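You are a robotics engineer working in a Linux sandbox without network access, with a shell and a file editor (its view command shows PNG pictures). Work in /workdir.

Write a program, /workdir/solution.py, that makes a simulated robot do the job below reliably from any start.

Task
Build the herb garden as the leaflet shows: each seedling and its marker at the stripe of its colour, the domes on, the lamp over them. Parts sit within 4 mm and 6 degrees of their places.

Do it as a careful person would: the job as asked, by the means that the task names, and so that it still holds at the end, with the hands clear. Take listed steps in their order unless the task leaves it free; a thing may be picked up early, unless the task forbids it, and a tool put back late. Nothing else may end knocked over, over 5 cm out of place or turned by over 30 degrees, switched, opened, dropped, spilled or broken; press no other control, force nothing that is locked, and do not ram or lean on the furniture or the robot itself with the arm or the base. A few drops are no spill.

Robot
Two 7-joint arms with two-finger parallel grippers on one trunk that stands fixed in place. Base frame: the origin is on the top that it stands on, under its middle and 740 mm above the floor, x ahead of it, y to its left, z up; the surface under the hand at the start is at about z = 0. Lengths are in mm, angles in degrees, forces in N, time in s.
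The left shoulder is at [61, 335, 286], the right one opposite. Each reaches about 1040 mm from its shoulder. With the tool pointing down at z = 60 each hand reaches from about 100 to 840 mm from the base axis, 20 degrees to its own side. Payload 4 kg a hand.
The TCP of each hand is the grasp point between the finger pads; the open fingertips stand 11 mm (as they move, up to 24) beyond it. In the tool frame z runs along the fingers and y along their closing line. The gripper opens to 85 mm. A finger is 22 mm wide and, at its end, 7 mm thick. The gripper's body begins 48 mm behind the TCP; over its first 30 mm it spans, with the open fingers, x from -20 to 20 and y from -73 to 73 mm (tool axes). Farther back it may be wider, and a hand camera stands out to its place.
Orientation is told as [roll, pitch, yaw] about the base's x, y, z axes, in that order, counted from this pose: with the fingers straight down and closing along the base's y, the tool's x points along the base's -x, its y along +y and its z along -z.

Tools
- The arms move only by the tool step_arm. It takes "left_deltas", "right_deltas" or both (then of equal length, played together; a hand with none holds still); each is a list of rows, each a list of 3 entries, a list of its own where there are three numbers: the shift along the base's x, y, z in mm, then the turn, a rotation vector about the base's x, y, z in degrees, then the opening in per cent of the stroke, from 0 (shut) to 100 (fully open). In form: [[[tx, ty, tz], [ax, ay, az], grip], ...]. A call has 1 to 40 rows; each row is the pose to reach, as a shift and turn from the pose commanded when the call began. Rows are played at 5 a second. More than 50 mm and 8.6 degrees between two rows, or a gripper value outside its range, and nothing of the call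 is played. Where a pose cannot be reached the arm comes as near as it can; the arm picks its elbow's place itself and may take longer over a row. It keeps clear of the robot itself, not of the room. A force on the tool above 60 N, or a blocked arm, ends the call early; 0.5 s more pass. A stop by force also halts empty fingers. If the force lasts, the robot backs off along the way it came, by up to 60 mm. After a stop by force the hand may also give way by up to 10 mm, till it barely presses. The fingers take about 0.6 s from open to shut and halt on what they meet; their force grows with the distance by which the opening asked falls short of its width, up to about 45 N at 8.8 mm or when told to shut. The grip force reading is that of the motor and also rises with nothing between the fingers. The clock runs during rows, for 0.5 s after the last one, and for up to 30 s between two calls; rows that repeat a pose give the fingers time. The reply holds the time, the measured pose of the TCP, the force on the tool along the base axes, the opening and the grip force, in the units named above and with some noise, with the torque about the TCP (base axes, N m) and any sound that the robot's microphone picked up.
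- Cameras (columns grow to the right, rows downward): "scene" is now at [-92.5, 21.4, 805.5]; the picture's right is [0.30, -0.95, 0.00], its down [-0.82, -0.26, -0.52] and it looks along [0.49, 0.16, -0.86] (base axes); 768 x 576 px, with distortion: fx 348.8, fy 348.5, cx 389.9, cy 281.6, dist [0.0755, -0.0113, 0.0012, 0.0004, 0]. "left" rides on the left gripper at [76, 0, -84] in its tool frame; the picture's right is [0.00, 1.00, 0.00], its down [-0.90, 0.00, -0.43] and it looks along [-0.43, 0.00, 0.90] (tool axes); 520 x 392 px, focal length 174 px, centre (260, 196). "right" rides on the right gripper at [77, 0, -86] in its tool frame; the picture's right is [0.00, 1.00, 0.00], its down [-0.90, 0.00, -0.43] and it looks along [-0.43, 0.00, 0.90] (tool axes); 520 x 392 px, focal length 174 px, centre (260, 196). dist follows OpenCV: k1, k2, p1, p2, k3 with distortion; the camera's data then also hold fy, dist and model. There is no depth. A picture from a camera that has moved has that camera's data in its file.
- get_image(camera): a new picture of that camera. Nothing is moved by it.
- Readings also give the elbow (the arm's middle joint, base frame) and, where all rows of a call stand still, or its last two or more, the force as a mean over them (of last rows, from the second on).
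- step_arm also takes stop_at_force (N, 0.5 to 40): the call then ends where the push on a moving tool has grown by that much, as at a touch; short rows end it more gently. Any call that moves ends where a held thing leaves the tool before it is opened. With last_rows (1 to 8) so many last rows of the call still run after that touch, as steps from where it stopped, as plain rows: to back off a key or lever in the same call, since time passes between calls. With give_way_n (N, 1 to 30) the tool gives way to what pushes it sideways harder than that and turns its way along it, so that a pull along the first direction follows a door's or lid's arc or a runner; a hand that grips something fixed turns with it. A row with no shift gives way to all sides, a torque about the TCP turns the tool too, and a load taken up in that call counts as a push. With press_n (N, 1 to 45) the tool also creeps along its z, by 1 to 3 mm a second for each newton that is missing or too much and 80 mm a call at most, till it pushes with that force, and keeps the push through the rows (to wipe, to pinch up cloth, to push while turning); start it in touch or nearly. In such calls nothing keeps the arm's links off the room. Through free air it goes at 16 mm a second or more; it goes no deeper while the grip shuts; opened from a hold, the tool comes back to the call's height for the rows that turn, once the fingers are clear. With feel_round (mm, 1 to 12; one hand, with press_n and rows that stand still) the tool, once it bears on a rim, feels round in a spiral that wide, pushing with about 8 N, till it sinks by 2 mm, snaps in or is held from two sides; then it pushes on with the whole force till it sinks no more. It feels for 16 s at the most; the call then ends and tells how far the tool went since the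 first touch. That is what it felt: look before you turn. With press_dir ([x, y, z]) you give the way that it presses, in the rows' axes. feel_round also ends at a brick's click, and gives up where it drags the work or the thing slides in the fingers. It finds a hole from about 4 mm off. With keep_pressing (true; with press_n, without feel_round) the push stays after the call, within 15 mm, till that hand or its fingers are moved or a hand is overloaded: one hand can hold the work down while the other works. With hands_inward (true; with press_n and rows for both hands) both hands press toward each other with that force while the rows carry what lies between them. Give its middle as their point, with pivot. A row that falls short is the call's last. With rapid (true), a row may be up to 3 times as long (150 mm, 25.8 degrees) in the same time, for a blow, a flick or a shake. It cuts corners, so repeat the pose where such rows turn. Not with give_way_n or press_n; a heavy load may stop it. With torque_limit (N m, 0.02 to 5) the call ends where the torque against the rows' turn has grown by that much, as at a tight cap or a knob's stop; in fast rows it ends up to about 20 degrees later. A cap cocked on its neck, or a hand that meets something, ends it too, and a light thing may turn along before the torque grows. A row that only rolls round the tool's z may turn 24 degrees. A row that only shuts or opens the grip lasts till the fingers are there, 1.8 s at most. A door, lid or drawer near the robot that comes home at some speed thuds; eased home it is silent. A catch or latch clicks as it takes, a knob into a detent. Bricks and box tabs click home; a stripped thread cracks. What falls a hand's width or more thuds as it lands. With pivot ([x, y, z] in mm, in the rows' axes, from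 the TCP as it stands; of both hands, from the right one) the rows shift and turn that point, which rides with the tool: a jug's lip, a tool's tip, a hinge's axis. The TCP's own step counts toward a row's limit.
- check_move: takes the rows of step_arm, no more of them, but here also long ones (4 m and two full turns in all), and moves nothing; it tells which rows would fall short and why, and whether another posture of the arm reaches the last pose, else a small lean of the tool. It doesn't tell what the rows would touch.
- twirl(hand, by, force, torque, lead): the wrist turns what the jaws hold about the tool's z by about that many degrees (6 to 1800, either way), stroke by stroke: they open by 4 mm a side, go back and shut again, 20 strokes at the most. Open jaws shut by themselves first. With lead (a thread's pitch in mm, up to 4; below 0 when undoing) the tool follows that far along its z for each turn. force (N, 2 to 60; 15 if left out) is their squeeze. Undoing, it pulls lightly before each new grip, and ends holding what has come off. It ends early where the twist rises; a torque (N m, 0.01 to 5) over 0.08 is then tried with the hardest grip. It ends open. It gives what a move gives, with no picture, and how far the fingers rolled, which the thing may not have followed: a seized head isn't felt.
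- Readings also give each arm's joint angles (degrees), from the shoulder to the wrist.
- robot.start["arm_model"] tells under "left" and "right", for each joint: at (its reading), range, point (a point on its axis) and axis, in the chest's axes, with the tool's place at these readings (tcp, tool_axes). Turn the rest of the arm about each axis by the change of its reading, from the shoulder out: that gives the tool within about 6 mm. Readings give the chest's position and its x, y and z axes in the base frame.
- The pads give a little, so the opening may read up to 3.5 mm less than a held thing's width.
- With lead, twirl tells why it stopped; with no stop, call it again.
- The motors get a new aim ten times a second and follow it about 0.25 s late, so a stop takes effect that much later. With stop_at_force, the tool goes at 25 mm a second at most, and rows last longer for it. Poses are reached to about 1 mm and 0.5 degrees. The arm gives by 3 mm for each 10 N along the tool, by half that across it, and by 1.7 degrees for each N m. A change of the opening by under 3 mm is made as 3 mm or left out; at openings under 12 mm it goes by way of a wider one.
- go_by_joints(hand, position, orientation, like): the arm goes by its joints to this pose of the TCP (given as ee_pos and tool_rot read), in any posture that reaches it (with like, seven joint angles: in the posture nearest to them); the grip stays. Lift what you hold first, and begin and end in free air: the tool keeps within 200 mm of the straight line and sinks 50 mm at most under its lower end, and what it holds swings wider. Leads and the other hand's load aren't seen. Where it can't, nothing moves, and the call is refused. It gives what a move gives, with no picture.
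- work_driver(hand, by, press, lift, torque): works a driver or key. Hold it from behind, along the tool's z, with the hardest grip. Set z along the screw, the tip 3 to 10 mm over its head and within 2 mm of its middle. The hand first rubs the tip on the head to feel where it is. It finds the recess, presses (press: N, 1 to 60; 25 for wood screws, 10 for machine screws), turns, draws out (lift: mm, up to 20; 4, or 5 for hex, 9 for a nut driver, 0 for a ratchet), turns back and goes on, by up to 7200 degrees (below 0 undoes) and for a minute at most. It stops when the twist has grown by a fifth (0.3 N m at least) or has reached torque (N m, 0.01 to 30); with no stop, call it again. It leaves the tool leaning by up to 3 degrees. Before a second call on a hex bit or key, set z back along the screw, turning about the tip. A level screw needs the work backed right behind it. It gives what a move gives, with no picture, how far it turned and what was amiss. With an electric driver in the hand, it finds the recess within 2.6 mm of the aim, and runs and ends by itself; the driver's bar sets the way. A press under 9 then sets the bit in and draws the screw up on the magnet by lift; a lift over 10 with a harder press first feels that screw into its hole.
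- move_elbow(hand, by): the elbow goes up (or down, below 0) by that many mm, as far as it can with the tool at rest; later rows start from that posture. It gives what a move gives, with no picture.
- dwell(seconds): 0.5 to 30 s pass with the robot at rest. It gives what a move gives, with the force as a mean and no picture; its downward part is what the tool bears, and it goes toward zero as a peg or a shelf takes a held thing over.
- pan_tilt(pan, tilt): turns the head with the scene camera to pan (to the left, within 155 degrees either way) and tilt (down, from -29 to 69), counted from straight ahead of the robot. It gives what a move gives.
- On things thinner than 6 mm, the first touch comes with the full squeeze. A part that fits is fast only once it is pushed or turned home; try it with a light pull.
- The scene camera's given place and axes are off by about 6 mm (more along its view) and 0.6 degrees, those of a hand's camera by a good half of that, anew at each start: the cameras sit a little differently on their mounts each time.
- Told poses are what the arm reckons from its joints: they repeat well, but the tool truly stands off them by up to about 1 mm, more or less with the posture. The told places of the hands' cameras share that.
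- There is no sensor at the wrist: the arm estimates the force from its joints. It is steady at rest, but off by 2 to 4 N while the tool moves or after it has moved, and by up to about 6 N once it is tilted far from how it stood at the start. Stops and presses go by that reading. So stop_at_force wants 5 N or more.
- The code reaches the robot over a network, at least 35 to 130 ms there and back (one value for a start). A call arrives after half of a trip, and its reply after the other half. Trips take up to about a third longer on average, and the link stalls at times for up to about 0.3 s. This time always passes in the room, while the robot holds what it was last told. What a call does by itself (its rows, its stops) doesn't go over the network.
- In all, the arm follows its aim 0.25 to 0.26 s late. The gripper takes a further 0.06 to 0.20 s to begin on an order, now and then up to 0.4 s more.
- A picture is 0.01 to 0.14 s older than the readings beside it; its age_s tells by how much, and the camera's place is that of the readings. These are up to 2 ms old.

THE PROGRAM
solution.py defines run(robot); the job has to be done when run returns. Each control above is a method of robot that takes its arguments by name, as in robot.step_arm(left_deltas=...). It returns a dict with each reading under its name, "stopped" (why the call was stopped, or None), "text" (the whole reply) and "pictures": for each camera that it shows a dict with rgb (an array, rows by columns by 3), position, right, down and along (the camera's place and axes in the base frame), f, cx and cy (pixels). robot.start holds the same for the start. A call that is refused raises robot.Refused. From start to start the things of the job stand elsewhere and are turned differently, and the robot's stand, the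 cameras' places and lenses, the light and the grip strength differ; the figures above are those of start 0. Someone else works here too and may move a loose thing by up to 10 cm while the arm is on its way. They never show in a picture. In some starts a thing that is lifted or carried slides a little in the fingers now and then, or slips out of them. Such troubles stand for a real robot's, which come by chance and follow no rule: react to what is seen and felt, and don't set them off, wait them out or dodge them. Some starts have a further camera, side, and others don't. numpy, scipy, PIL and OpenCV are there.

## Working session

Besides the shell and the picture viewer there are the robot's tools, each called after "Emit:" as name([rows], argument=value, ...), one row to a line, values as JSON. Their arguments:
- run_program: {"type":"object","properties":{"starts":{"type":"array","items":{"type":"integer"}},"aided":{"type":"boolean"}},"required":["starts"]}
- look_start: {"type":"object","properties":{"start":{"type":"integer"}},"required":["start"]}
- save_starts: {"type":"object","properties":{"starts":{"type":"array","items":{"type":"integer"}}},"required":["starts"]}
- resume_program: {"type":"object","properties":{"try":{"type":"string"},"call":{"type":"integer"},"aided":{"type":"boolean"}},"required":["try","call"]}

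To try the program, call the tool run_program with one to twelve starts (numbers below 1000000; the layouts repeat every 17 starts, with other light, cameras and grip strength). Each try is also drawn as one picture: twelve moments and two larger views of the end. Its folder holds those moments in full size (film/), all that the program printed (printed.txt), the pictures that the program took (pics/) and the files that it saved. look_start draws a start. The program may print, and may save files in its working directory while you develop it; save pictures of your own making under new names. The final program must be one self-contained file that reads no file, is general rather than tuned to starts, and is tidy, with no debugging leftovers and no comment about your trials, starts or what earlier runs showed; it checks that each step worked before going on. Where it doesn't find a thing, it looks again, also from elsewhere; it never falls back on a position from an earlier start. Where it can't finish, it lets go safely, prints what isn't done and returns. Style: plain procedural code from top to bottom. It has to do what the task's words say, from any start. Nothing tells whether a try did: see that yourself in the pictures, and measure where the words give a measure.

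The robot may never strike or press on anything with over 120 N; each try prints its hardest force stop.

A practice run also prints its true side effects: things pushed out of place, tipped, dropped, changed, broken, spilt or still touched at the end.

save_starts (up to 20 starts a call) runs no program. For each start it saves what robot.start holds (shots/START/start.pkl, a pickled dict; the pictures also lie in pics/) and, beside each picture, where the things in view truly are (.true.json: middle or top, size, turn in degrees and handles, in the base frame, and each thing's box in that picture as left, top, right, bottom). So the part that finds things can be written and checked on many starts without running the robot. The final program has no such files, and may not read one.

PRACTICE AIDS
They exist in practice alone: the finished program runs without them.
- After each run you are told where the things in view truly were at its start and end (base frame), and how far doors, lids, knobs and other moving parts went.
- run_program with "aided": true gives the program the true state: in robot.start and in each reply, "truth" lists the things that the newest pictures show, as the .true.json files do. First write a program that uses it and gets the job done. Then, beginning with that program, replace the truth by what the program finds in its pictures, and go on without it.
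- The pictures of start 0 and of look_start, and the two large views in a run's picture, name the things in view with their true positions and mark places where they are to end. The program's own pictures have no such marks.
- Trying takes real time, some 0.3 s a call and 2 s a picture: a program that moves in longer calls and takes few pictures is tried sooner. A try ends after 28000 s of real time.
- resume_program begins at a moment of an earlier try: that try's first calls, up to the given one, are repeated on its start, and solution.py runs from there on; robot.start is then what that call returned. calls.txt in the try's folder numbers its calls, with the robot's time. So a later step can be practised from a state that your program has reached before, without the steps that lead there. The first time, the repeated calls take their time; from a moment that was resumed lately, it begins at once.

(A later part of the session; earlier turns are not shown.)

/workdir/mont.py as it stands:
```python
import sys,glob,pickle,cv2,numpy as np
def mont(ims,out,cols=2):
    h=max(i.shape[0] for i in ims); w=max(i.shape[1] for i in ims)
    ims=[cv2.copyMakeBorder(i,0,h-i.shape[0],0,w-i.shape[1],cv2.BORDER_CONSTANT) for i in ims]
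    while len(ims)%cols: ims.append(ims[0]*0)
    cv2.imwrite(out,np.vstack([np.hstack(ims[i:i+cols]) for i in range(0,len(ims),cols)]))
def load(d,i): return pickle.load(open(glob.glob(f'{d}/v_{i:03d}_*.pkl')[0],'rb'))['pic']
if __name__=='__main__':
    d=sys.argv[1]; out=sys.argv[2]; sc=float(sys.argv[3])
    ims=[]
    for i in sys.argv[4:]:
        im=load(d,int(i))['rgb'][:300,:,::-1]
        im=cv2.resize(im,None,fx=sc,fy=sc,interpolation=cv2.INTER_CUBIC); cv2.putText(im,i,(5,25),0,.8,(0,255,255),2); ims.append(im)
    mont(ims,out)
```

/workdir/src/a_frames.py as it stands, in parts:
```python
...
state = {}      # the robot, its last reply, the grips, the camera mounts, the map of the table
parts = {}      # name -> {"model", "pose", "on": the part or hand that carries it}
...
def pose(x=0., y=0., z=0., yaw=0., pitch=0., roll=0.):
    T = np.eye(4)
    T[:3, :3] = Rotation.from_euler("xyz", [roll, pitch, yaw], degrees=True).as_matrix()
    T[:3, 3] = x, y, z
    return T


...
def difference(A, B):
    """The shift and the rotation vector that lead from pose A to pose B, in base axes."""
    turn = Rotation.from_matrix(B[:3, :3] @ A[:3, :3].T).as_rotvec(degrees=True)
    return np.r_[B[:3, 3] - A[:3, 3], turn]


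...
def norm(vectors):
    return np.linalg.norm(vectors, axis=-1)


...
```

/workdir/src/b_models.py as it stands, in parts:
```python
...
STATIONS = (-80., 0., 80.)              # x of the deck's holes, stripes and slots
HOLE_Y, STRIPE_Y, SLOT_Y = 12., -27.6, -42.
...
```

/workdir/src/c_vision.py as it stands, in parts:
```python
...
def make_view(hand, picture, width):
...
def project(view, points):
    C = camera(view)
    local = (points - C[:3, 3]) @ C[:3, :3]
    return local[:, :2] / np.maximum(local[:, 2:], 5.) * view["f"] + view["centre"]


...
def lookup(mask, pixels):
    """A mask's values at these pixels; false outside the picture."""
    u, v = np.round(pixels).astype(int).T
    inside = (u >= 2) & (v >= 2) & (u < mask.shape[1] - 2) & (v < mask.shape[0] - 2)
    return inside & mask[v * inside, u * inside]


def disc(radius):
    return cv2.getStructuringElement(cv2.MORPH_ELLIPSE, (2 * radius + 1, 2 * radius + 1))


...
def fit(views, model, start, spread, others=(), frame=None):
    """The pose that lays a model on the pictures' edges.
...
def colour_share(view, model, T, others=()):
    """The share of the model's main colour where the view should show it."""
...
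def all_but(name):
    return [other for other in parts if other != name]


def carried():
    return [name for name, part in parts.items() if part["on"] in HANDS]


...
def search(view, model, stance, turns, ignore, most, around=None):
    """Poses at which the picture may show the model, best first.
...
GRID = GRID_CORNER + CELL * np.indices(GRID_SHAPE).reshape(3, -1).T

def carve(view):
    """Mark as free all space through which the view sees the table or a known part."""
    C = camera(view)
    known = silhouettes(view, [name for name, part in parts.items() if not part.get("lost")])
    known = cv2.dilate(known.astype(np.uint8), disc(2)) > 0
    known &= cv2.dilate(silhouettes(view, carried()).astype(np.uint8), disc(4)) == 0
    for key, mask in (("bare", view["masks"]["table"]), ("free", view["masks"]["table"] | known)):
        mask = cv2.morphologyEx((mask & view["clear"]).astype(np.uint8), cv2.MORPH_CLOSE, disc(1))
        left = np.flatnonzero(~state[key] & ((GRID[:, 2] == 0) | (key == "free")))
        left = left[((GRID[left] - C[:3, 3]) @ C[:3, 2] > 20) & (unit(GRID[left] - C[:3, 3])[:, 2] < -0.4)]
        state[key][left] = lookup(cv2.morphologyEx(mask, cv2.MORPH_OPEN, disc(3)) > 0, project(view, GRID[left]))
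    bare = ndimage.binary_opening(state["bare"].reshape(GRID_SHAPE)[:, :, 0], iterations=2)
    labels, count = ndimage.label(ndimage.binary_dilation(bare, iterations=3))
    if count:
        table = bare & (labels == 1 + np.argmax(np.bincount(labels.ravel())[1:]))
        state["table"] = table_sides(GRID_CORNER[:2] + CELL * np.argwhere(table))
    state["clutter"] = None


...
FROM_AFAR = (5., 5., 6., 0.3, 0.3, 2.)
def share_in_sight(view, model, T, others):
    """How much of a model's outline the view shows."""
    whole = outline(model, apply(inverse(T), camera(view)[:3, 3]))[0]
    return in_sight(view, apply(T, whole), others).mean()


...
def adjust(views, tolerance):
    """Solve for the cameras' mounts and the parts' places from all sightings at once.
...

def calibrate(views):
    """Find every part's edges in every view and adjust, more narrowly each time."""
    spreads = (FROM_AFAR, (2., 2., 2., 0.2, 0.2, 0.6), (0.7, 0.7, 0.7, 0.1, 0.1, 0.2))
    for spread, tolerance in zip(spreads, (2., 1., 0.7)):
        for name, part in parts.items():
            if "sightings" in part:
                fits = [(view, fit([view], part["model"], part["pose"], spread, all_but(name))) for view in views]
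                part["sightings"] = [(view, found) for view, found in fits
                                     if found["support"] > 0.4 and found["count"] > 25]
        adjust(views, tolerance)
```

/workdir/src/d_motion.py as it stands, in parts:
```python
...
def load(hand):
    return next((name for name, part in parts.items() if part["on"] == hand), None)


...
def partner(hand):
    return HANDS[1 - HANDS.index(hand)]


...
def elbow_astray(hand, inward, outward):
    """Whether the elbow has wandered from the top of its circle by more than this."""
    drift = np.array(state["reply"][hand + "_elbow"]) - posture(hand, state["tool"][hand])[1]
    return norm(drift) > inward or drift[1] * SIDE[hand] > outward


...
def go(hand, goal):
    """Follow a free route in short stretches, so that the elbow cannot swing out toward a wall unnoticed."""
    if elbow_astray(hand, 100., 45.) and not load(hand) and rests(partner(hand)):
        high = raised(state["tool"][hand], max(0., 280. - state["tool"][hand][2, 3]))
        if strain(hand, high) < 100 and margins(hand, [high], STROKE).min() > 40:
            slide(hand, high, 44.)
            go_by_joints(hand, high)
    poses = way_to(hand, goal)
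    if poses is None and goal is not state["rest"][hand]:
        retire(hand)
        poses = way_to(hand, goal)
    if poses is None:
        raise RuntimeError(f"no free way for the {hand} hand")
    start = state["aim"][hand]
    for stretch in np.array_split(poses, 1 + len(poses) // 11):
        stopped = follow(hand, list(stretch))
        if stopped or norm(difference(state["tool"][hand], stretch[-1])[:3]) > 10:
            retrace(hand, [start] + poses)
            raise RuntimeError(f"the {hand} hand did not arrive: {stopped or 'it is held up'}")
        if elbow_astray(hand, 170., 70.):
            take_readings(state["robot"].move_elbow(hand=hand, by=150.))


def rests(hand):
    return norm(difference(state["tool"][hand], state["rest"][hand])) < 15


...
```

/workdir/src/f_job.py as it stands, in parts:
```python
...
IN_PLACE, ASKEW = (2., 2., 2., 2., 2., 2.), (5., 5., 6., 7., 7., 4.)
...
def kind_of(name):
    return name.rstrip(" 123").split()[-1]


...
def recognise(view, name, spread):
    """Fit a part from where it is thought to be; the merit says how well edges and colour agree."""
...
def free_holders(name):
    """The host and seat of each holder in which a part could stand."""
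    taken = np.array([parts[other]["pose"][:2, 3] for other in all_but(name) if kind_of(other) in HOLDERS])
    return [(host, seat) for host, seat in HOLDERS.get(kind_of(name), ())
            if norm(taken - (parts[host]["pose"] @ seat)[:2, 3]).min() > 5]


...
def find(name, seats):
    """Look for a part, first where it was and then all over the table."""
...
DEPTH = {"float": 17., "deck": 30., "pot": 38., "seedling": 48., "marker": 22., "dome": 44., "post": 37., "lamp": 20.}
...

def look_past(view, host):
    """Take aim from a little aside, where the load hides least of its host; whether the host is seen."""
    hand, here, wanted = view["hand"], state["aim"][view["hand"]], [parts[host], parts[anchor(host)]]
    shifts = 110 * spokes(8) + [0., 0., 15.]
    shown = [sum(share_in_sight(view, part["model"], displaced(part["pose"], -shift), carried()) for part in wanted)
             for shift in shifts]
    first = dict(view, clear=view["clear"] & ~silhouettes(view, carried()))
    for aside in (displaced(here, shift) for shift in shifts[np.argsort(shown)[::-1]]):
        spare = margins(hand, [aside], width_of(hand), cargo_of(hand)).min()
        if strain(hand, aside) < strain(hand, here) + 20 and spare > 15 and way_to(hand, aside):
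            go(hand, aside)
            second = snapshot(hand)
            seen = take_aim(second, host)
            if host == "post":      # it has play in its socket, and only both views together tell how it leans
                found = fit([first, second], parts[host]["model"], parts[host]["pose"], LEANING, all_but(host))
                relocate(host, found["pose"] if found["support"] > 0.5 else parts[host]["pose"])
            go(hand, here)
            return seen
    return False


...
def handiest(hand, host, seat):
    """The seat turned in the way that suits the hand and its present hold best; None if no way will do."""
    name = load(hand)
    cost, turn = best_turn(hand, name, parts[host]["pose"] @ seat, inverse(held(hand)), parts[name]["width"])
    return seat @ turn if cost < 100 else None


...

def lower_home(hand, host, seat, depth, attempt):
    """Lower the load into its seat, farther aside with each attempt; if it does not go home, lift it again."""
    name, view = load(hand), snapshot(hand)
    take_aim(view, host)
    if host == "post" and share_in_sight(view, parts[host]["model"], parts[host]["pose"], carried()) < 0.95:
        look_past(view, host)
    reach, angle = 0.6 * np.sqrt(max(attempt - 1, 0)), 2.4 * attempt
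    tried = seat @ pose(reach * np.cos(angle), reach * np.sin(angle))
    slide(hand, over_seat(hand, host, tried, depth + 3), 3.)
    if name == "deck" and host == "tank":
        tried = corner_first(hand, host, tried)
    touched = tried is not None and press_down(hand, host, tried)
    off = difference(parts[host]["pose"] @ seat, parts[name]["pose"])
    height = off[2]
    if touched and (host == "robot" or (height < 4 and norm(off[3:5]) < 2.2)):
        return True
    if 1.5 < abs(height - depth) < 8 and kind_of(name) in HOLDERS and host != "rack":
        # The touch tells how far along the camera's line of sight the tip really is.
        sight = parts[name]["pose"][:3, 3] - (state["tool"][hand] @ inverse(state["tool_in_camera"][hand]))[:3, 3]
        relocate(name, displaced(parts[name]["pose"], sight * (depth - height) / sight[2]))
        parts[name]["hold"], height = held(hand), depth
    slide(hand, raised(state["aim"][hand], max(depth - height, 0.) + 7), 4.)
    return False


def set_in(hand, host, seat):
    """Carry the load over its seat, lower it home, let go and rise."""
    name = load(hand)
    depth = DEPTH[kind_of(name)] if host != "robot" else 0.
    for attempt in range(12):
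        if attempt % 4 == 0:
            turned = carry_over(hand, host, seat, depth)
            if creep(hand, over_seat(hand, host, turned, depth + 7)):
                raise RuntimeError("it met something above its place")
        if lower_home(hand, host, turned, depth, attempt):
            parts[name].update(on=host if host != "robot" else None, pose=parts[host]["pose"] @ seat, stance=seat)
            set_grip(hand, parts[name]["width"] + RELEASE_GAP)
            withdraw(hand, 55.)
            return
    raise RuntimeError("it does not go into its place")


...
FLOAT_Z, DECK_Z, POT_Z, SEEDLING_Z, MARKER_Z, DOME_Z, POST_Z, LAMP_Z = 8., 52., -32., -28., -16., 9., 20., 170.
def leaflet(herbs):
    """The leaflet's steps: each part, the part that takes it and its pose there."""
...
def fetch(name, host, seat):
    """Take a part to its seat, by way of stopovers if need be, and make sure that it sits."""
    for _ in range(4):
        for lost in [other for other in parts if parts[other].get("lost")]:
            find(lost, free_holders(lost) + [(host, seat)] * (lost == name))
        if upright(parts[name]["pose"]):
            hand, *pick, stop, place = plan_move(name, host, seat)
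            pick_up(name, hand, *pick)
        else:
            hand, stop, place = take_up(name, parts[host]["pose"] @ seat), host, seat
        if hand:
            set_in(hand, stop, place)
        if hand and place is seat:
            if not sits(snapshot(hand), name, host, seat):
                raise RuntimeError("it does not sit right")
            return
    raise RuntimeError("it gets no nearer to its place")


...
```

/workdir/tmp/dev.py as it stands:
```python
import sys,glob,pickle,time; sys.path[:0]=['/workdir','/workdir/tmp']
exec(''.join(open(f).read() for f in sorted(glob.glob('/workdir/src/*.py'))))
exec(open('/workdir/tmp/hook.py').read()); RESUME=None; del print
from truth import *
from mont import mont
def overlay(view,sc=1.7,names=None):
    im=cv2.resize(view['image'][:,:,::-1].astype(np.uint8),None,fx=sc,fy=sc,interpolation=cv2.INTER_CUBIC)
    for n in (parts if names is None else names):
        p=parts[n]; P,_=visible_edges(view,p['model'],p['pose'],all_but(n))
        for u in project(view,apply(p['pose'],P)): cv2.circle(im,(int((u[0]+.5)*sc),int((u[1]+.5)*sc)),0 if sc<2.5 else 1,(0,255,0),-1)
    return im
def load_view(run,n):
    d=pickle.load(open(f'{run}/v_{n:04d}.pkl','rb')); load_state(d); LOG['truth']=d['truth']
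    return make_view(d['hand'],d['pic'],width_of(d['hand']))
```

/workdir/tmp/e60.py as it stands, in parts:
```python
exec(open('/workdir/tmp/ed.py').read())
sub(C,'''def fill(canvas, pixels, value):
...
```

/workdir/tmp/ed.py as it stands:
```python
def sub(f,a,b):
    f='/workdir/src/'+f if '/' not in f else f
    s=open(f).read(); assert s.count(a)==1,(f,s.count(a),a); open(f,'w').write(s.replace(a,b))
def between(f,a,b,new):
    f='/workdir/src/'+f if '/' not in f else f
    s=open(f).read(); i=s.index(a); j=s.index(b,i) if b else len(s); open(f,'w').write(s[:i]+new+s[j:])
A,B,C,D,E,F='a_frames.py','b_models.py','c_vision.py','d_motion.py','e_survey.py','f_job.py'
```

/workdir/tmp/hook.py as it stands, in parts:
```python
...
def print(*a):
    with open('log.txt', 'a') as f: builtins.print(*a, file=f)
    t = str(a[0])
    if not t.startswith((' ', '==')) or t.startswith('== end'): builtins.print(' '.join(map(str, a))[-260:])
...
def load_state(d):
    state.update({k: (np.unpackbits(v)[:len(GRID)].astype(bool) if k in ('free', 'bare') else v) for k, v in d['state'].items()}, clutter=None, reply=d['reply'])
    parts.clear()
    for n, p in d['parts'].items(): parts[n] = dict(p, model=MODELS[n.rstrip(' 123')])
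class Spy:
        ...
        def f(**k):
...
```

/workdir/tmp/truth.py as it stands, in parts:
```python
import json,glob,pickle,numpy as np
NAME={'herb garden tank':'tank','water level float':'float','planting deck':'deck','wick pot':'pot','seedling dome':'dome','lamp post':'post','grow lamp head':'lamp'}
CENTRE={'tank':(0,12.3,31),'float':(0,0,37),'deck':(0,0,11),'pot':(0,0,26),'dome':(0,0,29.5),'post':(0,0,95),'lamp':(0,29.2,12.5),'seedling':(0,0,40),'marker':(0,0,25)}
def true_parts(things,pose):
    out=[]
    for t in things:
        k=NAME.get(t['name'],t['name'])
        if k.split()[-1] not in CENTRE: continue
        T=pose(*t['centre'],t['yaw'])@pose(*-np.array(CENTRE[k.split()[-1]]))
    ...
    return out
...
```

View /workdir/tmp/a.png

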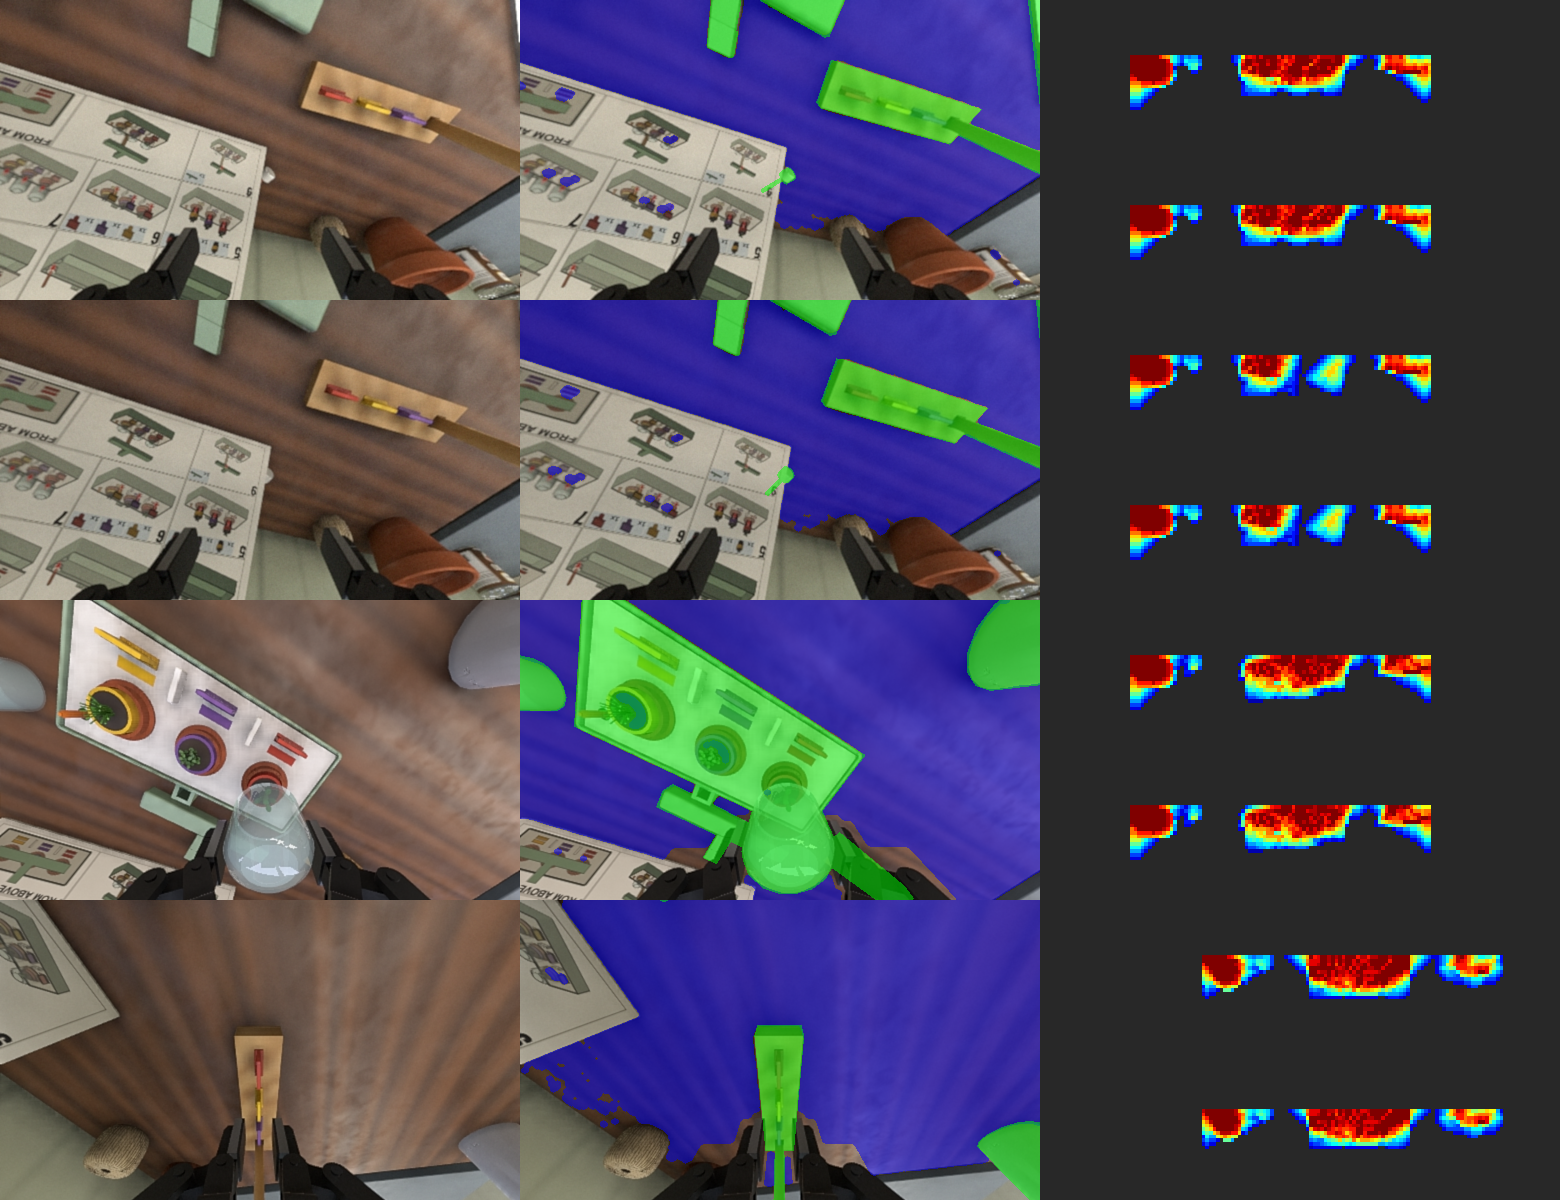

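```bash
cd /workdir; cat > tmp/e61.py <<'E'
exec(open('/workdir/tmp/ed.py').read())
sub(C,'''def carve(view):
''','''def large_patches(mask):
    """A mask without its specks, such as the brown things that are printed on the leaflet."""
    closed = cv2.morphologyEx(mask.astype(np.uint8), cv2.MORPH_CLOSE, disc(1))
    labels = ndimage.label(cv2.morphologyEx(closed, cv2.MORPH_OPEN, disc(3)))[0]
    return (labels > 0) & (np.bincount(labels.ravel())[labels] > 1200)


def carve(view):
''')
sub(C,'''        mask = cv2.morphologyEx((mask & view["clear"]).astype(np.uint8), cv2.MORPH_CLOSE, disc(1))
''','')
sub(C,'''lookup(cv2.morphologyEx(mask, cv2.MORPH_OPEN, disc(3)) > 0, project(view, GRID[left]))''','''lookup(large_patches(mask & view["clear"]), project(view, GRID[left]))''')
E
python3 tmp/e61.py
cat > tmp/t53.py <<'E'
exec(open('/workdir/tmp/dev.py').read())
run=sys.argv[1]
ns=sorted(int(f[-8:-4]) for f in glob.glob(run+'/v_*.pkl'))
d=pickle.load(open(run+'/s_float.pkl','rb')); load_state(d); views=[]
for n in ns:
    if n<=d['calls']:
        v=pickle.load(open(f'{run}/v_{n:04d}.pkl','rb')); views.append(make_view(v['hand'],v['pic'],85.))
out=[]
for name in ('tank','deck','rack','lamp'):
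    r=[]
    for T in (parts[name]['pose'],parts[name]['pose']@pose(yaw=180)):
        fits=[fit([v],parts[name]['model'],T,(2,2,2,.2,.2,.6),all_but(name)) for v in views]
        r.append(round(sum(f['support']*f['count'] for f in fits if f['support']>0.4 and f['count']>25)))
    out.append((name,r))
print(run,out)
E
for s in 200 201 202 203 204 205 206 207 208 209 210 215; do echo runs/030_start$s; done | xargs -P 6 -n1 python3 tmp/t53.py
for s in 201 209; do grep " l t\| r t\|^==" runs/030_start$s/log.txt | python3 -c "
import sys,re
L=sys.stdin.read().split('\n')
i=[k for k,l in enumerate(L) if (m:=re.search(r' q\[(-?\d+),',l)) and abs(int(m[1]))>110][0]
print('\n'.join(l[:150] for l in L[i-8:i+5]))"; done
```

```text
runs/030_start204 [('tank', [2611, 1454]), ('deck', [2137, 981]), ('rack', [802, 465]), ('lamp', [1356, 253])]
runs/030_start200 [('tank', [2184, 1281]), ('deck', [3015, 1544]), ('rack', [808, 459]), ('lamp', [1196, 349])]
runs/030_start202 [('tank', [2580, 1487]), ('deck', [3212, 1383]), ('rack', [927, 473]), ('lamp', [1392, 213])]
runs/030_start205 [('tank', [2544, 1446]), ('deck', [4005, 1785]), ('rack', [960, 655]), ('lamp', [1177, 408])]
runs/030_start201 [('tank', [2660, 1444]), ('deck', [4482, 1871]), ('rack', [1073, 617]), ('lamp', [1306, 446])]
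runs/030_start203 [('tank', [2752, 1465]), ('deck', [3806, 1890]), ('rack', [1070, 698]), ('lamp', [1460, 230])]
runs/030_start206 [('tank', [1053, 2100]), ('deck', [3340, 1577]), ('rack', [753, 485]), ('lamp', [1157, 390])]
runs/030_start207 [('tank', [2648, 1586]), ('deck', [3769, 1739]), ('rack', [1033, 605]), ('lamp', [1247, 108])]
runs/030_start210 [('tank', [2422, 1532]), ('deck', [2942, 1377]), ('rack', [1083, 716]), ('lamp', [1130, 392])]
runs/030_start208 [('tank', [2636, 1673]), ('deck', [3431, 1019]), ('rack', [1176, 665]), ('lamp', [1263, 379])]
runs/030_start209 [('tank', [2581, 1463]), ('deck', [4207, 1938]), ('rack', [1027, 609]), ('lamp', [1321, 505])]
runs/030_start215 [('tank', [2493, 1368]), ('deck', [2631, 1105]), ('rack', [820, 548]), ('lamp', [1249, 234])]
  #377 step r t638 n2 [292.3, -212.5, 149.7] [-0.1, 0.0, -104.4] F[-0.7, -0.2, 1.1] w55.2 f6.1 q[26, 8, 0, 132, 0, 40, 49] 
  #378 step r t643 n20 [292.5, -212.9, 100.7] [0.0, 0.5, -104.4] F[-2.9, 0.5, 5.2] w55.2 f6.5 q[28, 16, 3, 137, -3, 27, 52] 
  #379 step r t644 n2 [292.5, -212.9, 100.6] [0.0, 0.5, -104.4] F[-1.8, 0.6, 2.3] w66.8 f0.0 q[28, 16, 3, 137, -3, 27, 52] 
  #380 step r t646 n6 [292.4, -212.5, 155.0] [0.0, 0.6, -104.3] F[-1.1, 0.0, -0.9] w66.8 f0.1 q[29, 7, 3, 132, -1, 40, 51] 
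== post call 381 t 646 wall 1268
  #382 step r t648 n8 [322.7, -284.9, 340.1] [-0.2, 0.7, -119.0] F[-0.9, 1.4, -0.2] w66.8 f0.1 q[21, -6, 10, 106, 0, 80, 51] 
  #383 step r t650 n7 [246.2, -552.1, 339.6] [-0.1, 0.1, -170.2] F[0.2, 0.9, 0.8] w66.8 f0.2 q[-7, -5, 40, 104, 3, 80, 56] 
  #384 step l t652 n7 [415.0, 367.7, 340.0] [0.1, -0.4, 95.8] F[-0.4, 1.0, 0.4] w30.0 f0.0 q[109, -18, 98, 95, 18, 83, 71] 
  #385 move l t654 n0 [414.9, 367.8, 340.2] [0.0, -0.3, 96.0] F[-0.8, -0.4, 0.9] w30.0 f0.1 q[128, -8, 131, 95, 6, 80, 86] 
  #386 step l t657 n7 [444.4, 317.1, 216.6] [0.2, 0.2, 74.8] F[-0.2, -0.3, 0.1] w30.0 f0.1 q[141, -22, 130, 106, 19, 61, 86] 
  #387 move l t658 n0 [444.3, 317.4, 217.0] [0.0, 0.2, 74.9] F[-0.5, -0.5, 0.3] w30.0 f0.1 q[148, -19, 140, 106, 14, 60, 92] 
  #389 step l t659 n1 [444.2, 317.1, 217.9] [-0.3, -0.2, 75.0] F[0.6, -1.0, 0.4] w30.0 f0.1 q[148, -19, 140, 107, 14, 59, 92] 
  #390 step l t662 n9 [443.9, 316.7, 176.7] [-0.2, -0.1, 75.0] F[0.8, -0.2, -0.2] w30.0 f0.1 q[148, -23, 139, 111, 19, 53, 86] 
  #153 move r t264 n0 [17.8, -456.3, 150.1] [-0.1, -14.9, 100.1] F[0.6, 1.1, 0.1] w85.1 f0.0 q[15, -5, 114, 143, 12, 50, 9] 
  #155 step r t269 n9 [31.2, -435.2, 124.7] [0.5, -45.1, 134.8] F[1.2, 0.0, 0.0] w63.2 f0.0 q[75, -43, 128, 137, 36, 72, -28] 
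  #156 move r t271 n0 [31.1, -435.5, 125.0] [0.5, -44.8, 134.8] F[1.2, 0.5, -1.1] w63.2 f0.1 q[98, -32, 162, 136, 26, 61, -4] 
  #158 step r t272 n1 [31.0, -435.4, 125.1] [0.5, -44.9, 134.8] F[1.3, 0.5, -0.9] w63.2 f0.1 q[98, -32, 162, 136, 26, 61, -4] 
  #159 step r t275 n12 [31.4, -435.3, 69.2] [-0.5, -44.9, 135.5] F[0.0, 0.5, 0.0] w63.2 f0.0 q[92, -45, 154, 138, 37, 55, -19] 
  #161 step r t276 n2 [31.8, -435.3, 65.6] [-0.5, -44.9, 135.5] F[0.1, 1.0, 0.3] w63.2 f0.0 q[90, -47, 151, 138, 39, 55, -22] 
  #162 step r t278 n2 [31.7, -435.0, 65.9] [0.1, -44.6, 135.1] F[0.1, 0.9, 0.2] w44.8 f13.8 q[90, -46, 151, 138, 39, 55, -23] 
  #163 step r t280 n6 [32.1, -435.2, 125.3] [0.1, -45.0, 134.7] F[1.4, 0.8, -1.2] w44.8 f13.6 q[85, -36, 144, 137, 31, 65, -15] 
  #164 step r t282 n10 [188.5, -387.1, 169.4] [0.1, -45.1, 150.4] F[0.8, 0.4, -2.0] w44.8 f13.6 q[116, -37, 133, 122, 14, 78, -26] 
  #165 move r t284 n0 [188.9, -387.6, 169.0] [0.1, -45.0, 150.3] F[1.0, 0.9, -2.4] w44.8 f13.5 q[132, -30, 158, 122, 7, 76, -10] 
  #166 step r t286 n10 [257.8, -109.1, 168.5] [-0.1, -44.7, 173.3] F[0.6, -0.3, -0.9] w44.8 f13.8 q[170, -48, 128, 104, 4, 76, -51] 
  #167 move r t287 n0 [257.9, -109.6, 168.6] [-0.2, -44.7, 173.3] F[0.0, 0.1, -1.4] w44.8 f13.7 q[173, -45, 134, 104, 0, 76, -46] 
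  #169 step r t288 n1 [258.5, -109.5, 159.3] [0.5, -45.1, 172.8] F[1.4, 0.2, -0.9] w44.8 f13.7 q[173, -47, 133, 103, 2, 76, -48] 
```

```bash
cd /workdir; grep " l t" runs/030_start201/log.txt | awk '{n=substr($1,2)+0; if(n>150 && n<385) print}' | tail -6 | cut -c1-150; grep " l t\|^post\|grasp post" runs/030_start201/log.txt | awk '{n=substr($1,2)+0; if(n==0||(n>400 && n<425)) print}' | cut -c1-150; sed -n '/^def posture/,/^def strain/p' src/b_models.py; sed -n '/^def strain/,$p' src/b_models.py
cat > tmp/t54.py <<'E'
import re,glob,numpy as np,collections
c=collections.Counter()
for f in glob.glob('runs/03*/log.txt')+glob.glob('runs/02[0-9]*/log.txt'):
    for m in re.finditer(r'step (\w) t\d+ n\d+ \[(.*?)\] .* q\[(.*?)\]',open(f).read()):
        p=np.array(eval(m[2])); q=eval(m[3]); s=1 if m[1]=='l' else -1
        if abs(p[2]-340)<2 and abs(np.hypot(p[0]-60,p[1]-330*s)-290)<3: c[(q[0]//15*15,q[2]//15*15)]+=1
print(sorted(c.items()))
E
python3 tmp/t54.py
```

```text
  #313 step l t539 n6 [238.1, -215.9, 145.8] [0.0, -15.4, 90.5] F[0.4, 0.2, -0.2] w14.0 f0.0 q[77, 56, 8, 49, -2, 90, 18] 
  #315 step l t542 n8 [156.1, 73.5, 286.8] [0.0, -15.3, 90.5] F[0.0, -0.7, -0.5] w14.0 f0.0 q[80, 8, 7, 104, 3, 83, 16] 
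  #316 step l t544 n8 [259.2, 267.4, 339.5] [0.2, -7.9, 117.9] F[-0.7, -1.5, -0.1] w14.0 f0.0 q[65, -12, 32, 110, 10, 88, 27] 
  #317 step l t546 n7 [322.7, 452.8, 340.3] [-0.1, -0.4, 145.1] F[1.0, -1.3, -0.4] w14.0 f0.1 q[59, -15, 68, 104, 14, 82, 41] 
  #318 move l t547 n0 [322.5, 452.9, 340.2] [-0.2, -0.3, 145.1] F[0.9, -1.6, -0.8] w14.0 f0.1 q[53, -13, 66, 104, 12, 81, 45] 
  #384 step l t652 n7 [415.0, 367.7, 340.0] [0.1, -0.4, 95.8] F[-0.4, 1.0, 0.4] w30.0 f0.0 q[109, -18, 98, 95, 18, 83, 71] 
    grasp post c3 left [-2, 385, 172, -103, 0, 0] at [0, 0, 166] w14+16 0.1s
post: the left hand did not arrive: it is held up
  #401 move l t681 n0 [444.5, 316.2, 269.5] [0.0, -0.2, 74.9] F[-0.3, -1.9, -0.3] w14.0 f42.0 q[142, -16, 133, 100, 13, 69, 92] 
  #403 step l t682 n1 [446.0, 316.8, 259.5] [0.0, -1.5, 75.0] F[-0.2, -0.9, 1.2] w14.0 f41.9 q[144, -17, 133, 102, 15, 67, 90] 
  #404 step l t684 n9 [445.5, 316.8, 216.6] [0.0, -1.5, 75.0] F[-0.4, -0.9, -0.2] w14.0 f41.7 q[145, -20, 135, 107, 18, 60, 87] 
  #406 step l t686 n2 [445.4, 316.8, 212.7] [0.0, -0.1, 75.0] F[-0.6, -1.1, -0.1] w14.0 f41.7 q[145, -20, 136, 107, 16, 59, 89] 
  #407 step l t690 n20 [444.7, 317.4, 172.1] [0.0, -0.2, 74.9] F[-0.5, -0.9, 2.0] w14.0 f41.2 q[148, -24, 138, 111, 20, 52, 85] stopped in row 20 (lef
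  #408 step l t692 n2 [444.6, 317.4, 172.0] [0.0, -0.2, 74.9] F[-0.1, -0.8, 1.3] w23.5 f0.0 q[148, -24, 138, 111, 20, 52, 85] 
  #409 step l t693 n6 [444.5, 317.1, 227.4] [-0.2, -0.2, 74.5] F[0.4, -0.4, 0.5] w23.5 f0.0 q[143, -20, 133, 106, 16, 62, 89] 
    grasp post c3 left [-2, 385, 172, -13, 0, 0] at [0, 0, 166] w14+16 0.1s
  #410 step l t694 n2 [445.0, 316.4, 280.3] [-0.3, -0.3, 74.5] F[0.9, -1.3, -0.4] w29.5 f0.1 q[141, -16, 131, 99, 13, 70, 93] 
  #411 go_b l t701 n0 [444.3, 317.3, 280.3] [-0.4, -0.2, 74.5] F[-0.1, -0.4, 0.8] w29.5 f0.2 q[2, 12, 0, 98, 0, 70, 104] 
  #412 step l t704 n8 [444.4, 317.6, 280.3] [0.0, 0.1, 130.0] F[1.0, -1.8, 0.4] w29.5 f0.1 q[7, 12, 7, 98, -2, 70, 50] 
  #413 step l t706 n8 [444.1, 316.8, 216.5] [0.1, 0.0, 164.6] F[-0.5, -2.5, -0.8] w29.5 f0.1 q[10, 16, 11, 106, -4, 59, 18] 
  #415 step l t707 n1 [444.5, 317.8, 217.1] [0.1, 0.1, 165.1] F[-0.5, -2.5, -0.8] w29.5 f0.1 q[10, 16, 11, 106, -4, 59, 17] 
  #416 step l t710 n9 [444.5, 317.8, 175.9] [0.1, 0.0, 165.1] F[0.0, -0.7, 1.4] w29.5 f0.1 q[10, 19, 10, 110, -5, 51, 18] 
  #418 step l t711 n2 [445.1, 318.2, 172.4] [0.1, 0.1, 165.1] F[0.8, -1.0, 1.3] w29.5 f0.0 q[10, 20, 10, 110, -5, 51, 18] 
  #419 step l t712 n2 [445.1, 318.1, 172.3] [0.0, 0.1, 164.7] F[0.4, -0.8, 1.4] w14.0 f41.4 q[10, 20, 10, 110, -5, 51, 18] 
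  #420 step l t714 n6 [445.3, 317.9, 232.7] [0.1, 0.1, 164.7] F[0.9, -2.3, -0.9] w14.0 f41.7 q[10, 15, 11, 104, -3, 62, 17] 
  #421 step l t717 n10 [471.3, 158.2, 304.7] [0.0, 0.3, 136.9] F[0.1, 0.7, -1.9] w14.0 f42.2 q[22, 19, 0, 84, 0, 77, 21] 
  #422 step l t720 n10 [353.3, -131.4, 304.7] [0.1, 0.0, 90.5] F[-0.2, -1.3, 0.4] w14.0 f41.7 q[51, 34, -13, 60, 7, 86, 27] 
  #424 step l t721 n1 [353.1, -131.7, 293.9] [0.1, 0.0, 90.6] F[0.5, -1.2, 0.8] w14.0 f41.7 q[51, 35, -13, 62, 7, 85, 27] 
def posture(hand, T):
    """The joint angles with the elbow up, and the elbow's and the wrist's place, for one pose or many."""
    wrist = T[..., :3, 3] - HAND_LENGTH * T[..., :3, 2]
    arm = wrist - SHOULDER[hand]
    span, out, up = norm(arm), unit(arm * [1., 1., 0.]), np.array([0., 0., 1.])
    fold = np.clip((span ** 2 - UPPER_ARM ** 2 - FOREARM ** 2) / (2 * UPPER_ARM * FOREARM), -1., 1.)
    bend = np.arccos(fold)
    lift = np.arccos(arm[..., 2] / span) - np.arctan2(FOREARM * np.sin(bend), UPPER_ARM + FOREARM * fold)
    upper, fore, under = (out * np.sin(angle)[..., None] + up * np.cos(angle)[..., None]
                          for angle in (lift, lift + bend, lift + bend + np.pi / 2))
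    local = np.stack([under, np.cross(up, out), fore], -2) @ T[..., :3, :3]
    angles = [bearing(arm), np.degrees(lift), 0 * lift, np.degrees(bend), bearing(local[..., 2]), tilt(local),
              -bearing(local[..., 2, :])]
    return np.stack(angles, -1) * JOINT_SIGNS[hand], SHOULDER[hand] + UPPER_ARM * upper, wrist


def strain(hand, T):
def strain(hand, T):
    """A cost for nearing the joints' limits and the wrist's straight pose; over 100 is out of reach."""
    q = np.moveaxis(posture(hand, T)[0], -1, 0)
    spare = np.array([105 - abs(q[0]), 143.5 - q[3], (q[3] - 18) * 0.5, 80 - abs(q[4]), q[5] - 8, 114 - q[5],
                      (165 - abs(q[6])) * 0.5])
    return np.sum(np.maximum(1 - spare / 15, 0) ** 2 * 12 + np.clip(2 - spare, 0, 2) * 8 + (spare < 0) * 100, 0)


def to_polar(hand, T):
    """The wrist's azimuth and radius round the shoulder, the TCP's height, the tool's heading and leans."""
    arm = T[..., :3, 3] - HAND_LENGTH * T[..., :3, 2] - SHOULDER[hand]
    pitch, roll = np.degrees([-np.arcsin(np.clip(T[..., 2, 0], -1., 1.)), np.arctan2(-T[..., 2, 1], -T[..., 2, 2])])
    heading = wrap(bearing(T[..., 0]) - bearing(arm))
    return np.array([bearing(arm), norm(arm[..., :2]), T[..., 2, 3], heading, pitch, roll])


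def from_polar(hand, polar):
    azimuth, radius, z, heading, pitch, roll = polar
    T = pose(z=z, yaw=azimuth + heading, pitch=pitch, roll=roll) @ CAMERA_AHEAD
    T[:2, 3] = SHOULDER[hand][:2] + radius * pose(yaw=azimuth)[:2, 0] + HAND_LENGTH * T[:2, 2]
    return T


[((-60, -15), 3), ((-60, 0), 2), ((-45, -15), 4), ((-45, 0), 17), ((-45, 15), 15), ((-30, -30), 1), ((-30, -15), 4), ((-30, 0), 17), ((-30, 15), 76), ((-30, 30), 20), ((-15, -30), 2), ((-15, -15), 14), ((-15, 0), 22), ((-15, 15), 34), ((-15, 30), 83), ((-15, 45), 3), ((0, 0), 22), ((0, 15), 9), ((0, 30), 19), ((0, 45), 58), ((15, 0), 5), ((15, 15), 27), ((15, 30), 30), ((15, 45), 16), ((15, 60), 54), ((30, 15), 7), ((30, 30), 13), ((30, 45), 7), ((30, 60), 33), ((45, 30), 1), ((45, 45), 4), ((45, 60), 13), ((60, 45), 13), ((60, 60), 5), ((75, 45), 3)]
```

```bash
cd /workdir; cat > tmp/e62.py <<'E'
exec(open('/workdir/tmp/ed.py').read())
between(C,'def calibrate(views):',None,'''def sightings_of(views, name, T, spread):
    """The views that show a part near this pose, each with its fit."""
    fits = [(view, fit([view], parts[name]["model"], T, spread, all_but(name))) for view in views]
    return [(view, found) for view, found in fits if found["support"] > 0.4 and found["count"] > 25]


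def calibrate(views):
    """Find every part's edges in every view and adjust, more narrowly each time."""
    for name in ("tank", "deck", "full rack"):      # these look much the same after a half turn
        either = [parts[name]["pose"] @ pose(yaw=turn) for turn in (0., 180.)]
        parts[name]["pose"] = max(either, key=lambda T: sum(
            found["support"] * found["count"] for _, found in sightings_of(views, name, T, FROM_AFAR)))
    spreads = (FROM_AFAR, (2., 2., 2., 0.2, 0.2, 0.6), (0.7, 0.7, 0.7, 0.1, 0.1, 0.2))
    for spread, tolerance in zip(spreads, (2., 1., 0.7)):
        for name, part in parts.items():
            if "sightings" in part:
                part["sightings"] = sightings_of(views, name, part["pose"], spread)
        adjust(views, tolerance)
''')
sub(D,'''    if elbow_astray(hand, 100., 45.) and not load(hand) and rests(partner(hand)):
''','''    wound_up = rests(hand) and abs(state["reply"][hand + "_joint angles"][2]) > 55
    if (wound_up or elbow_astray(hand, 100., 45.)) and not load(hand) and rests(partner(hand)):
''')
sub(F,'''def lower_home(hand, host, seat, depth, attempt):''','''def beside(hand, host, seat):
    """Whether the load is too far from being over a seat to be slid there."""
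    off = difference(parts[host]["pose"] @ seat, parts[load(hand)]["pose"])
    return norm(off[:2]) > 20 or abs(off[5]) > 15


def lower_home(hand, host, seat, depth, attempt):''')
sub(F,'''        look_past(view, host)
    reach, angle''','''        look_past(view, host)
    if beside(hand, host, seat):
        return False
    reach, angle''')
sub(F,'''        if attempt % 4 == 0:
            turned = carry_over''','''        if attempt % 4 == 0 or beside(hand, host, turned):
            turned = carry_over''')
sub(F,'''    name = load(hand)
    depth = DEPTH[kind_of(name)] if host != "robot" else 0.
''','''    name, turned = load(hand), seat
    depth = DEPTH[kind_of(name)] if host != "robot" else 0.
''')
sub(F,'''            find(lost, free_holders(lost) + [(host, seat)] * (lost == name))
''','''            over = lost == name and norm((parts[host]["pose"] @ seat - parts[name]["pose"])[:2, 3]) < 60
            find(lost, free_holders(lost) + [(host, seat)] * int(over))
''')
E
python3 tmp/e62.py; sed -n '/^def difference/,/^def /p' src/a_frames.py
cat > tmp/t55.py <<'E'
exec(open('/workdir/tmp/dev.py').read())
import builtins
def print(*a): pass
run=sys.argv[1]
ns=sorted(int(f[-8:-4]) for f in glob.glob(run+'/v_*.pkl'))
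c0=pickle.load(open(run+'/s_dome_1.pkl','rb'))['calls']-8
for n in ns:
    if n<c0: continue
    v=load_view(run,n)
    if carried(): continue
    for i,x in enumerate(STATIONS,1):
        name=f'dome {i}'; before=dict(parts[name]); there=before['on']=='deck'
        parts[name].update(on='deck',pose=parts['deck']['pose']@pose(x,HOLE_Y,DOME_Z))
        f=recognise(v,name,IN_PLACE); d=norm(difference(parts[name]['pose'],f['pose']))
        cs=colour_share(v,parts[name]['model'],f['pose'],all_but(name)); sh=share_in_sight(v,parts[name]['model'],f['pose'],all_but(name))
        if f['count']>15: builtins.print(run[-3:],n,i,int(there),round(f['merit'],2),round(f['count']),round(d,1),round(cs,2),round(sh,2))
        parts[name].update(before)
E
for s in 200 201 202 203 204 205 207 208 209 210 215; do echo runs/030_start$s; done | xargs -P 6 -n1 python3 tmp/t55.py > tmp/domes.txt; python3 - <<'E'
import numpy as np
a=np.loadtxt('/workdir/tmp/domes.txt')
for t in (0,1):
    b=a[(a[:,3]==t)&(a[:,5]>30)]; print(t,len(b)); 
    for k,nm in ((4,'merit'),(6,'d'),(7,'colour')): print('  ',nm,np.percentile(b[:,k],[0,2,10,50,90,98,100]).round(2))
print(a[(a[:,3]==0)&(a[:,4]>0.55)].tolist()); print(a[(a[:,3]==1)&(a[:,4]<0.6)&(a[:,5]>30)].tolist())
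E
```

```text
def difference(A, B):
    """The shift and the rotation vector that lead from pose A to pose B, in base axes."""
    turn = Rotation.from_matrix(B[:3, :3] @ A[:3, :3].T).as_rotvec(degrees=True)
    return np.r_[B[:3, 3] - A[:3, 3], turn]


def displaced(T, step):
0 88
   merit [0.17 0.19 0.24 0.44 0.55 0.65 0.74]
   d [0.8  1.07 1.7  2.75 5.   5.88 7.1 ]
   colour [0.08 0.13 0.16 0.29 0.41 0.47 0.5 ]
1 151
   merit [0.17 0.3  0.43 0.85 0.94 0.97 1.  ]
   d [0.5 0.8 1.4 2.5 3.7 4.6 5.4]
   colour [0.1  0.23 0.37 0.98 1.   1.   1.  ]
[[200.0, 477.0, 2.0, 0.0, 0.61, 18.0, 2.1, 0.1, 0.22], [203.0, 319.0, 3.0, 0.0, 0.8, 19.0, 1.7, 0.04, 0.23], [203.0, 323.0, 2.0, 0.0, 0.77, 25.0, 2.5, 0.08, 0.31], [203.0, 323.0, 3.0, 0.0, 0.83, 23.0, 2.5, 0.06, 0.28], [205.0, 293.0, 2.0, 0.0, 0.62, 21.0, 2.3, 0.08, 0.25], [205.0, 323.0, 2.0, 0.0, 0.87, 24.0, 3.0, 0.02, 0.3], [201.0, 314.0, 2.0, 0.0, 0.63, 16.0, 1.9, 0.07, 0.2], [201.0, 341.0, 3.0, 0.0, 0.6, 25.0, 1.9, 0.11, 0.3], [201.0, 344.0, 3.0, 0.0, 0.8, 25.0, 2.4, 0.02, 0.31], [202.0, 308.0, 2.0, 0.0, 0.85, 26.0, 2.0, 0.03, 0.36], [202.0, 308.0, 3.0, 0.0, 0.57, 22.0, 3.5, 0.34, 0.29], [202.0, 311.0, 2.0, 0.0, 0.91, 22.0, 2.3, 0.0, 0.27], [202.0, 311.0, 3.0, 0.0, 0.67, 23.0, 1.9, 0.2, 0.3], [202.0, 336.0, 3.0, 0.0, 0.86, 22.0, 1.5, 0.0, 0.31], [204.0, 310.0, 2.0, 0.0, 0.7, 16.0, 2.2, 0.05, 0.19], [204.0, 326.0, 3.0, 0.0, 0.57, 43.0, 2.0, 0.27, 0.68], [204.0, 331.0, 1.0, 0.0, 1.0, 16.0, 2.2, 0.0, 0.19], [204.0, 331.0, 2.0, 0.0, 0.65, 37.0, 2.0, 0.15, 0.46], [204.0, 331.0, 3.0, 0.0, 0.58, 76.0, 3.2, 0.28, 1.0], [204.0, 334.0, 1.0, 0.0, 0.65, 35.0, 1.7, 0.13, 0.49], [204.0, 334.0, 2.0, 0.0, 0.58, 67.0, 2.4, 0.36, 0.99], [204.0, 339.0, 3.0, 0.0, 0.74, 26.0, 2.8, 0.02, 0.31], [204.0, 412.0, 3.0, 0.0, 0.58, 39.0, 2.3, 0.2, 0.51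], [204.0, 415.0, 3.0, 0.0, 0.66, 24.0, 2.0, 0.12, 0.29], [208.0, 289.0, 2.0, 0.0, 0.68, 19.0, 2.4, 0.05, 0.22], [208.0, 295.0, 3.0, 0.0, 0.71, 27.0, 2.6, 0.03, 0.34], [210.0, 288.0, 1.0, 0.0, 0.89, 19.0, 2.1, 0.02, 0.25], [209.0, 307.0, 2.0, 0.0, 0.74, 31.0, 4.7, 0.14, 0.39], [209.0, 330.0, 2.0, 0.0, 0.6, 40.0, 2.8, 0.29, 0.52], [209.0, 354.0, 3.0, 0.0, 0.82, 23.0, 2.9, 0.1, 0.28]]
[[200.0, 520.0, 2.0, 1.0, 0.54, 59.0, 4.6, 0.99, 0.78], [200.0, 565.0, 2.0, 1.0, 0.48, 59.0, 2.5, 1.0, 1.0], [200.0, 589.0, 3.0, 1.0, 0.55, 40.0, 5.4, 1.0, 0.73], [201.0, 431.0, 2.0, 1.0, 0.58, 47.0, 3.6, 1.0, 1.0], [204.0, 336.0, 1.0, 1.0, 0.5, 70.0, 1.1, 0.24, 1.0], [204.0, 339.0, 1.0, 1.0, 0.17, 67.0, 3.6, 0.13, 0.84], [204.0, 346.0, 1.0, 1.0, 0.51, 58.0, 2.0, 0.31, 0.92], [204.0, 349.0, 1.0, 1.0, 0.41, 67.0, 1.3, 0.31, 1.0], [204.0, 352.0, 1.0, 1.0, 0.4, 73.0, 5.3, 0.23, 0.9], [204.0, 359.0, 1.0, 1.0, 0.43, 55.0, 3.5, 0.18, 1.0], [204.0, 361.0, 1.0, 1.0, 0.32, 47.0, 2.3, 0.39, 0.93], [204.0, 364.0, 1.0, 1.0, 0.3, 70.0, 4.0, 0.44, 1.0], [204.0, 371.0, 1.0, 1.0, 0.4, 45.0, 4.0, 0.25, 1.0], [204.0, 375.0, 1.0, 1.0, 0.49, 61.0, 4.2, 0.44, 1.0], [204.0, 378.0, 1.0, 1.0, 0.45, 68.0, 1.4, 0.45, 1.0], [204.0, 385.0, 1.0, 1.0, 0.37, 52.0, 3.2, 0.3, 0.99], [204.0, 387.0, 1.0, 1.0, 0.3, 56.0, 4.3, 0.26, 0.78], [204.0, 390.0, 1.0, 1.0, 0.32, 82.0, 3.1, 0.1, 0.95], [204.0, 397.0, 1.0, 1.0, 0.29, 47.0, 3.7, 0.31, 0.87], [204.0, 399.0, 1.0, 1.0, 0.49, 61.0, 4.6, 0.44, 1.0], [204.0, 402.0, 1.0, 1.0, 0.44, 68.0, 2.1, 0.42, 1.0], [204.0, 409.0, 1.0, 1.0, 0.39, 50.0, 3.4, 0.29, 0.99], [204.0, 412.0, 1.0, 1.0, 0.4, 53.0, 2.7, 0.37, 0.82], [204.0, 415.0, 1.0, 1.0, 0.41, 72.0, 3.7, 0.28, 0.94], [204.0, 422.0, 1.0, 1.0, 0.43, 66.0, 1.9, 0.3, 0.99], [204.0, 426.0, 1.0, 1.0, 0.33, 52.0, 2.5, 0.37, 1.0], [204.0, 429.0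, 1.0, 1.0, 0.35, 69.0, 3.6, 0.42, 1.0]]
```

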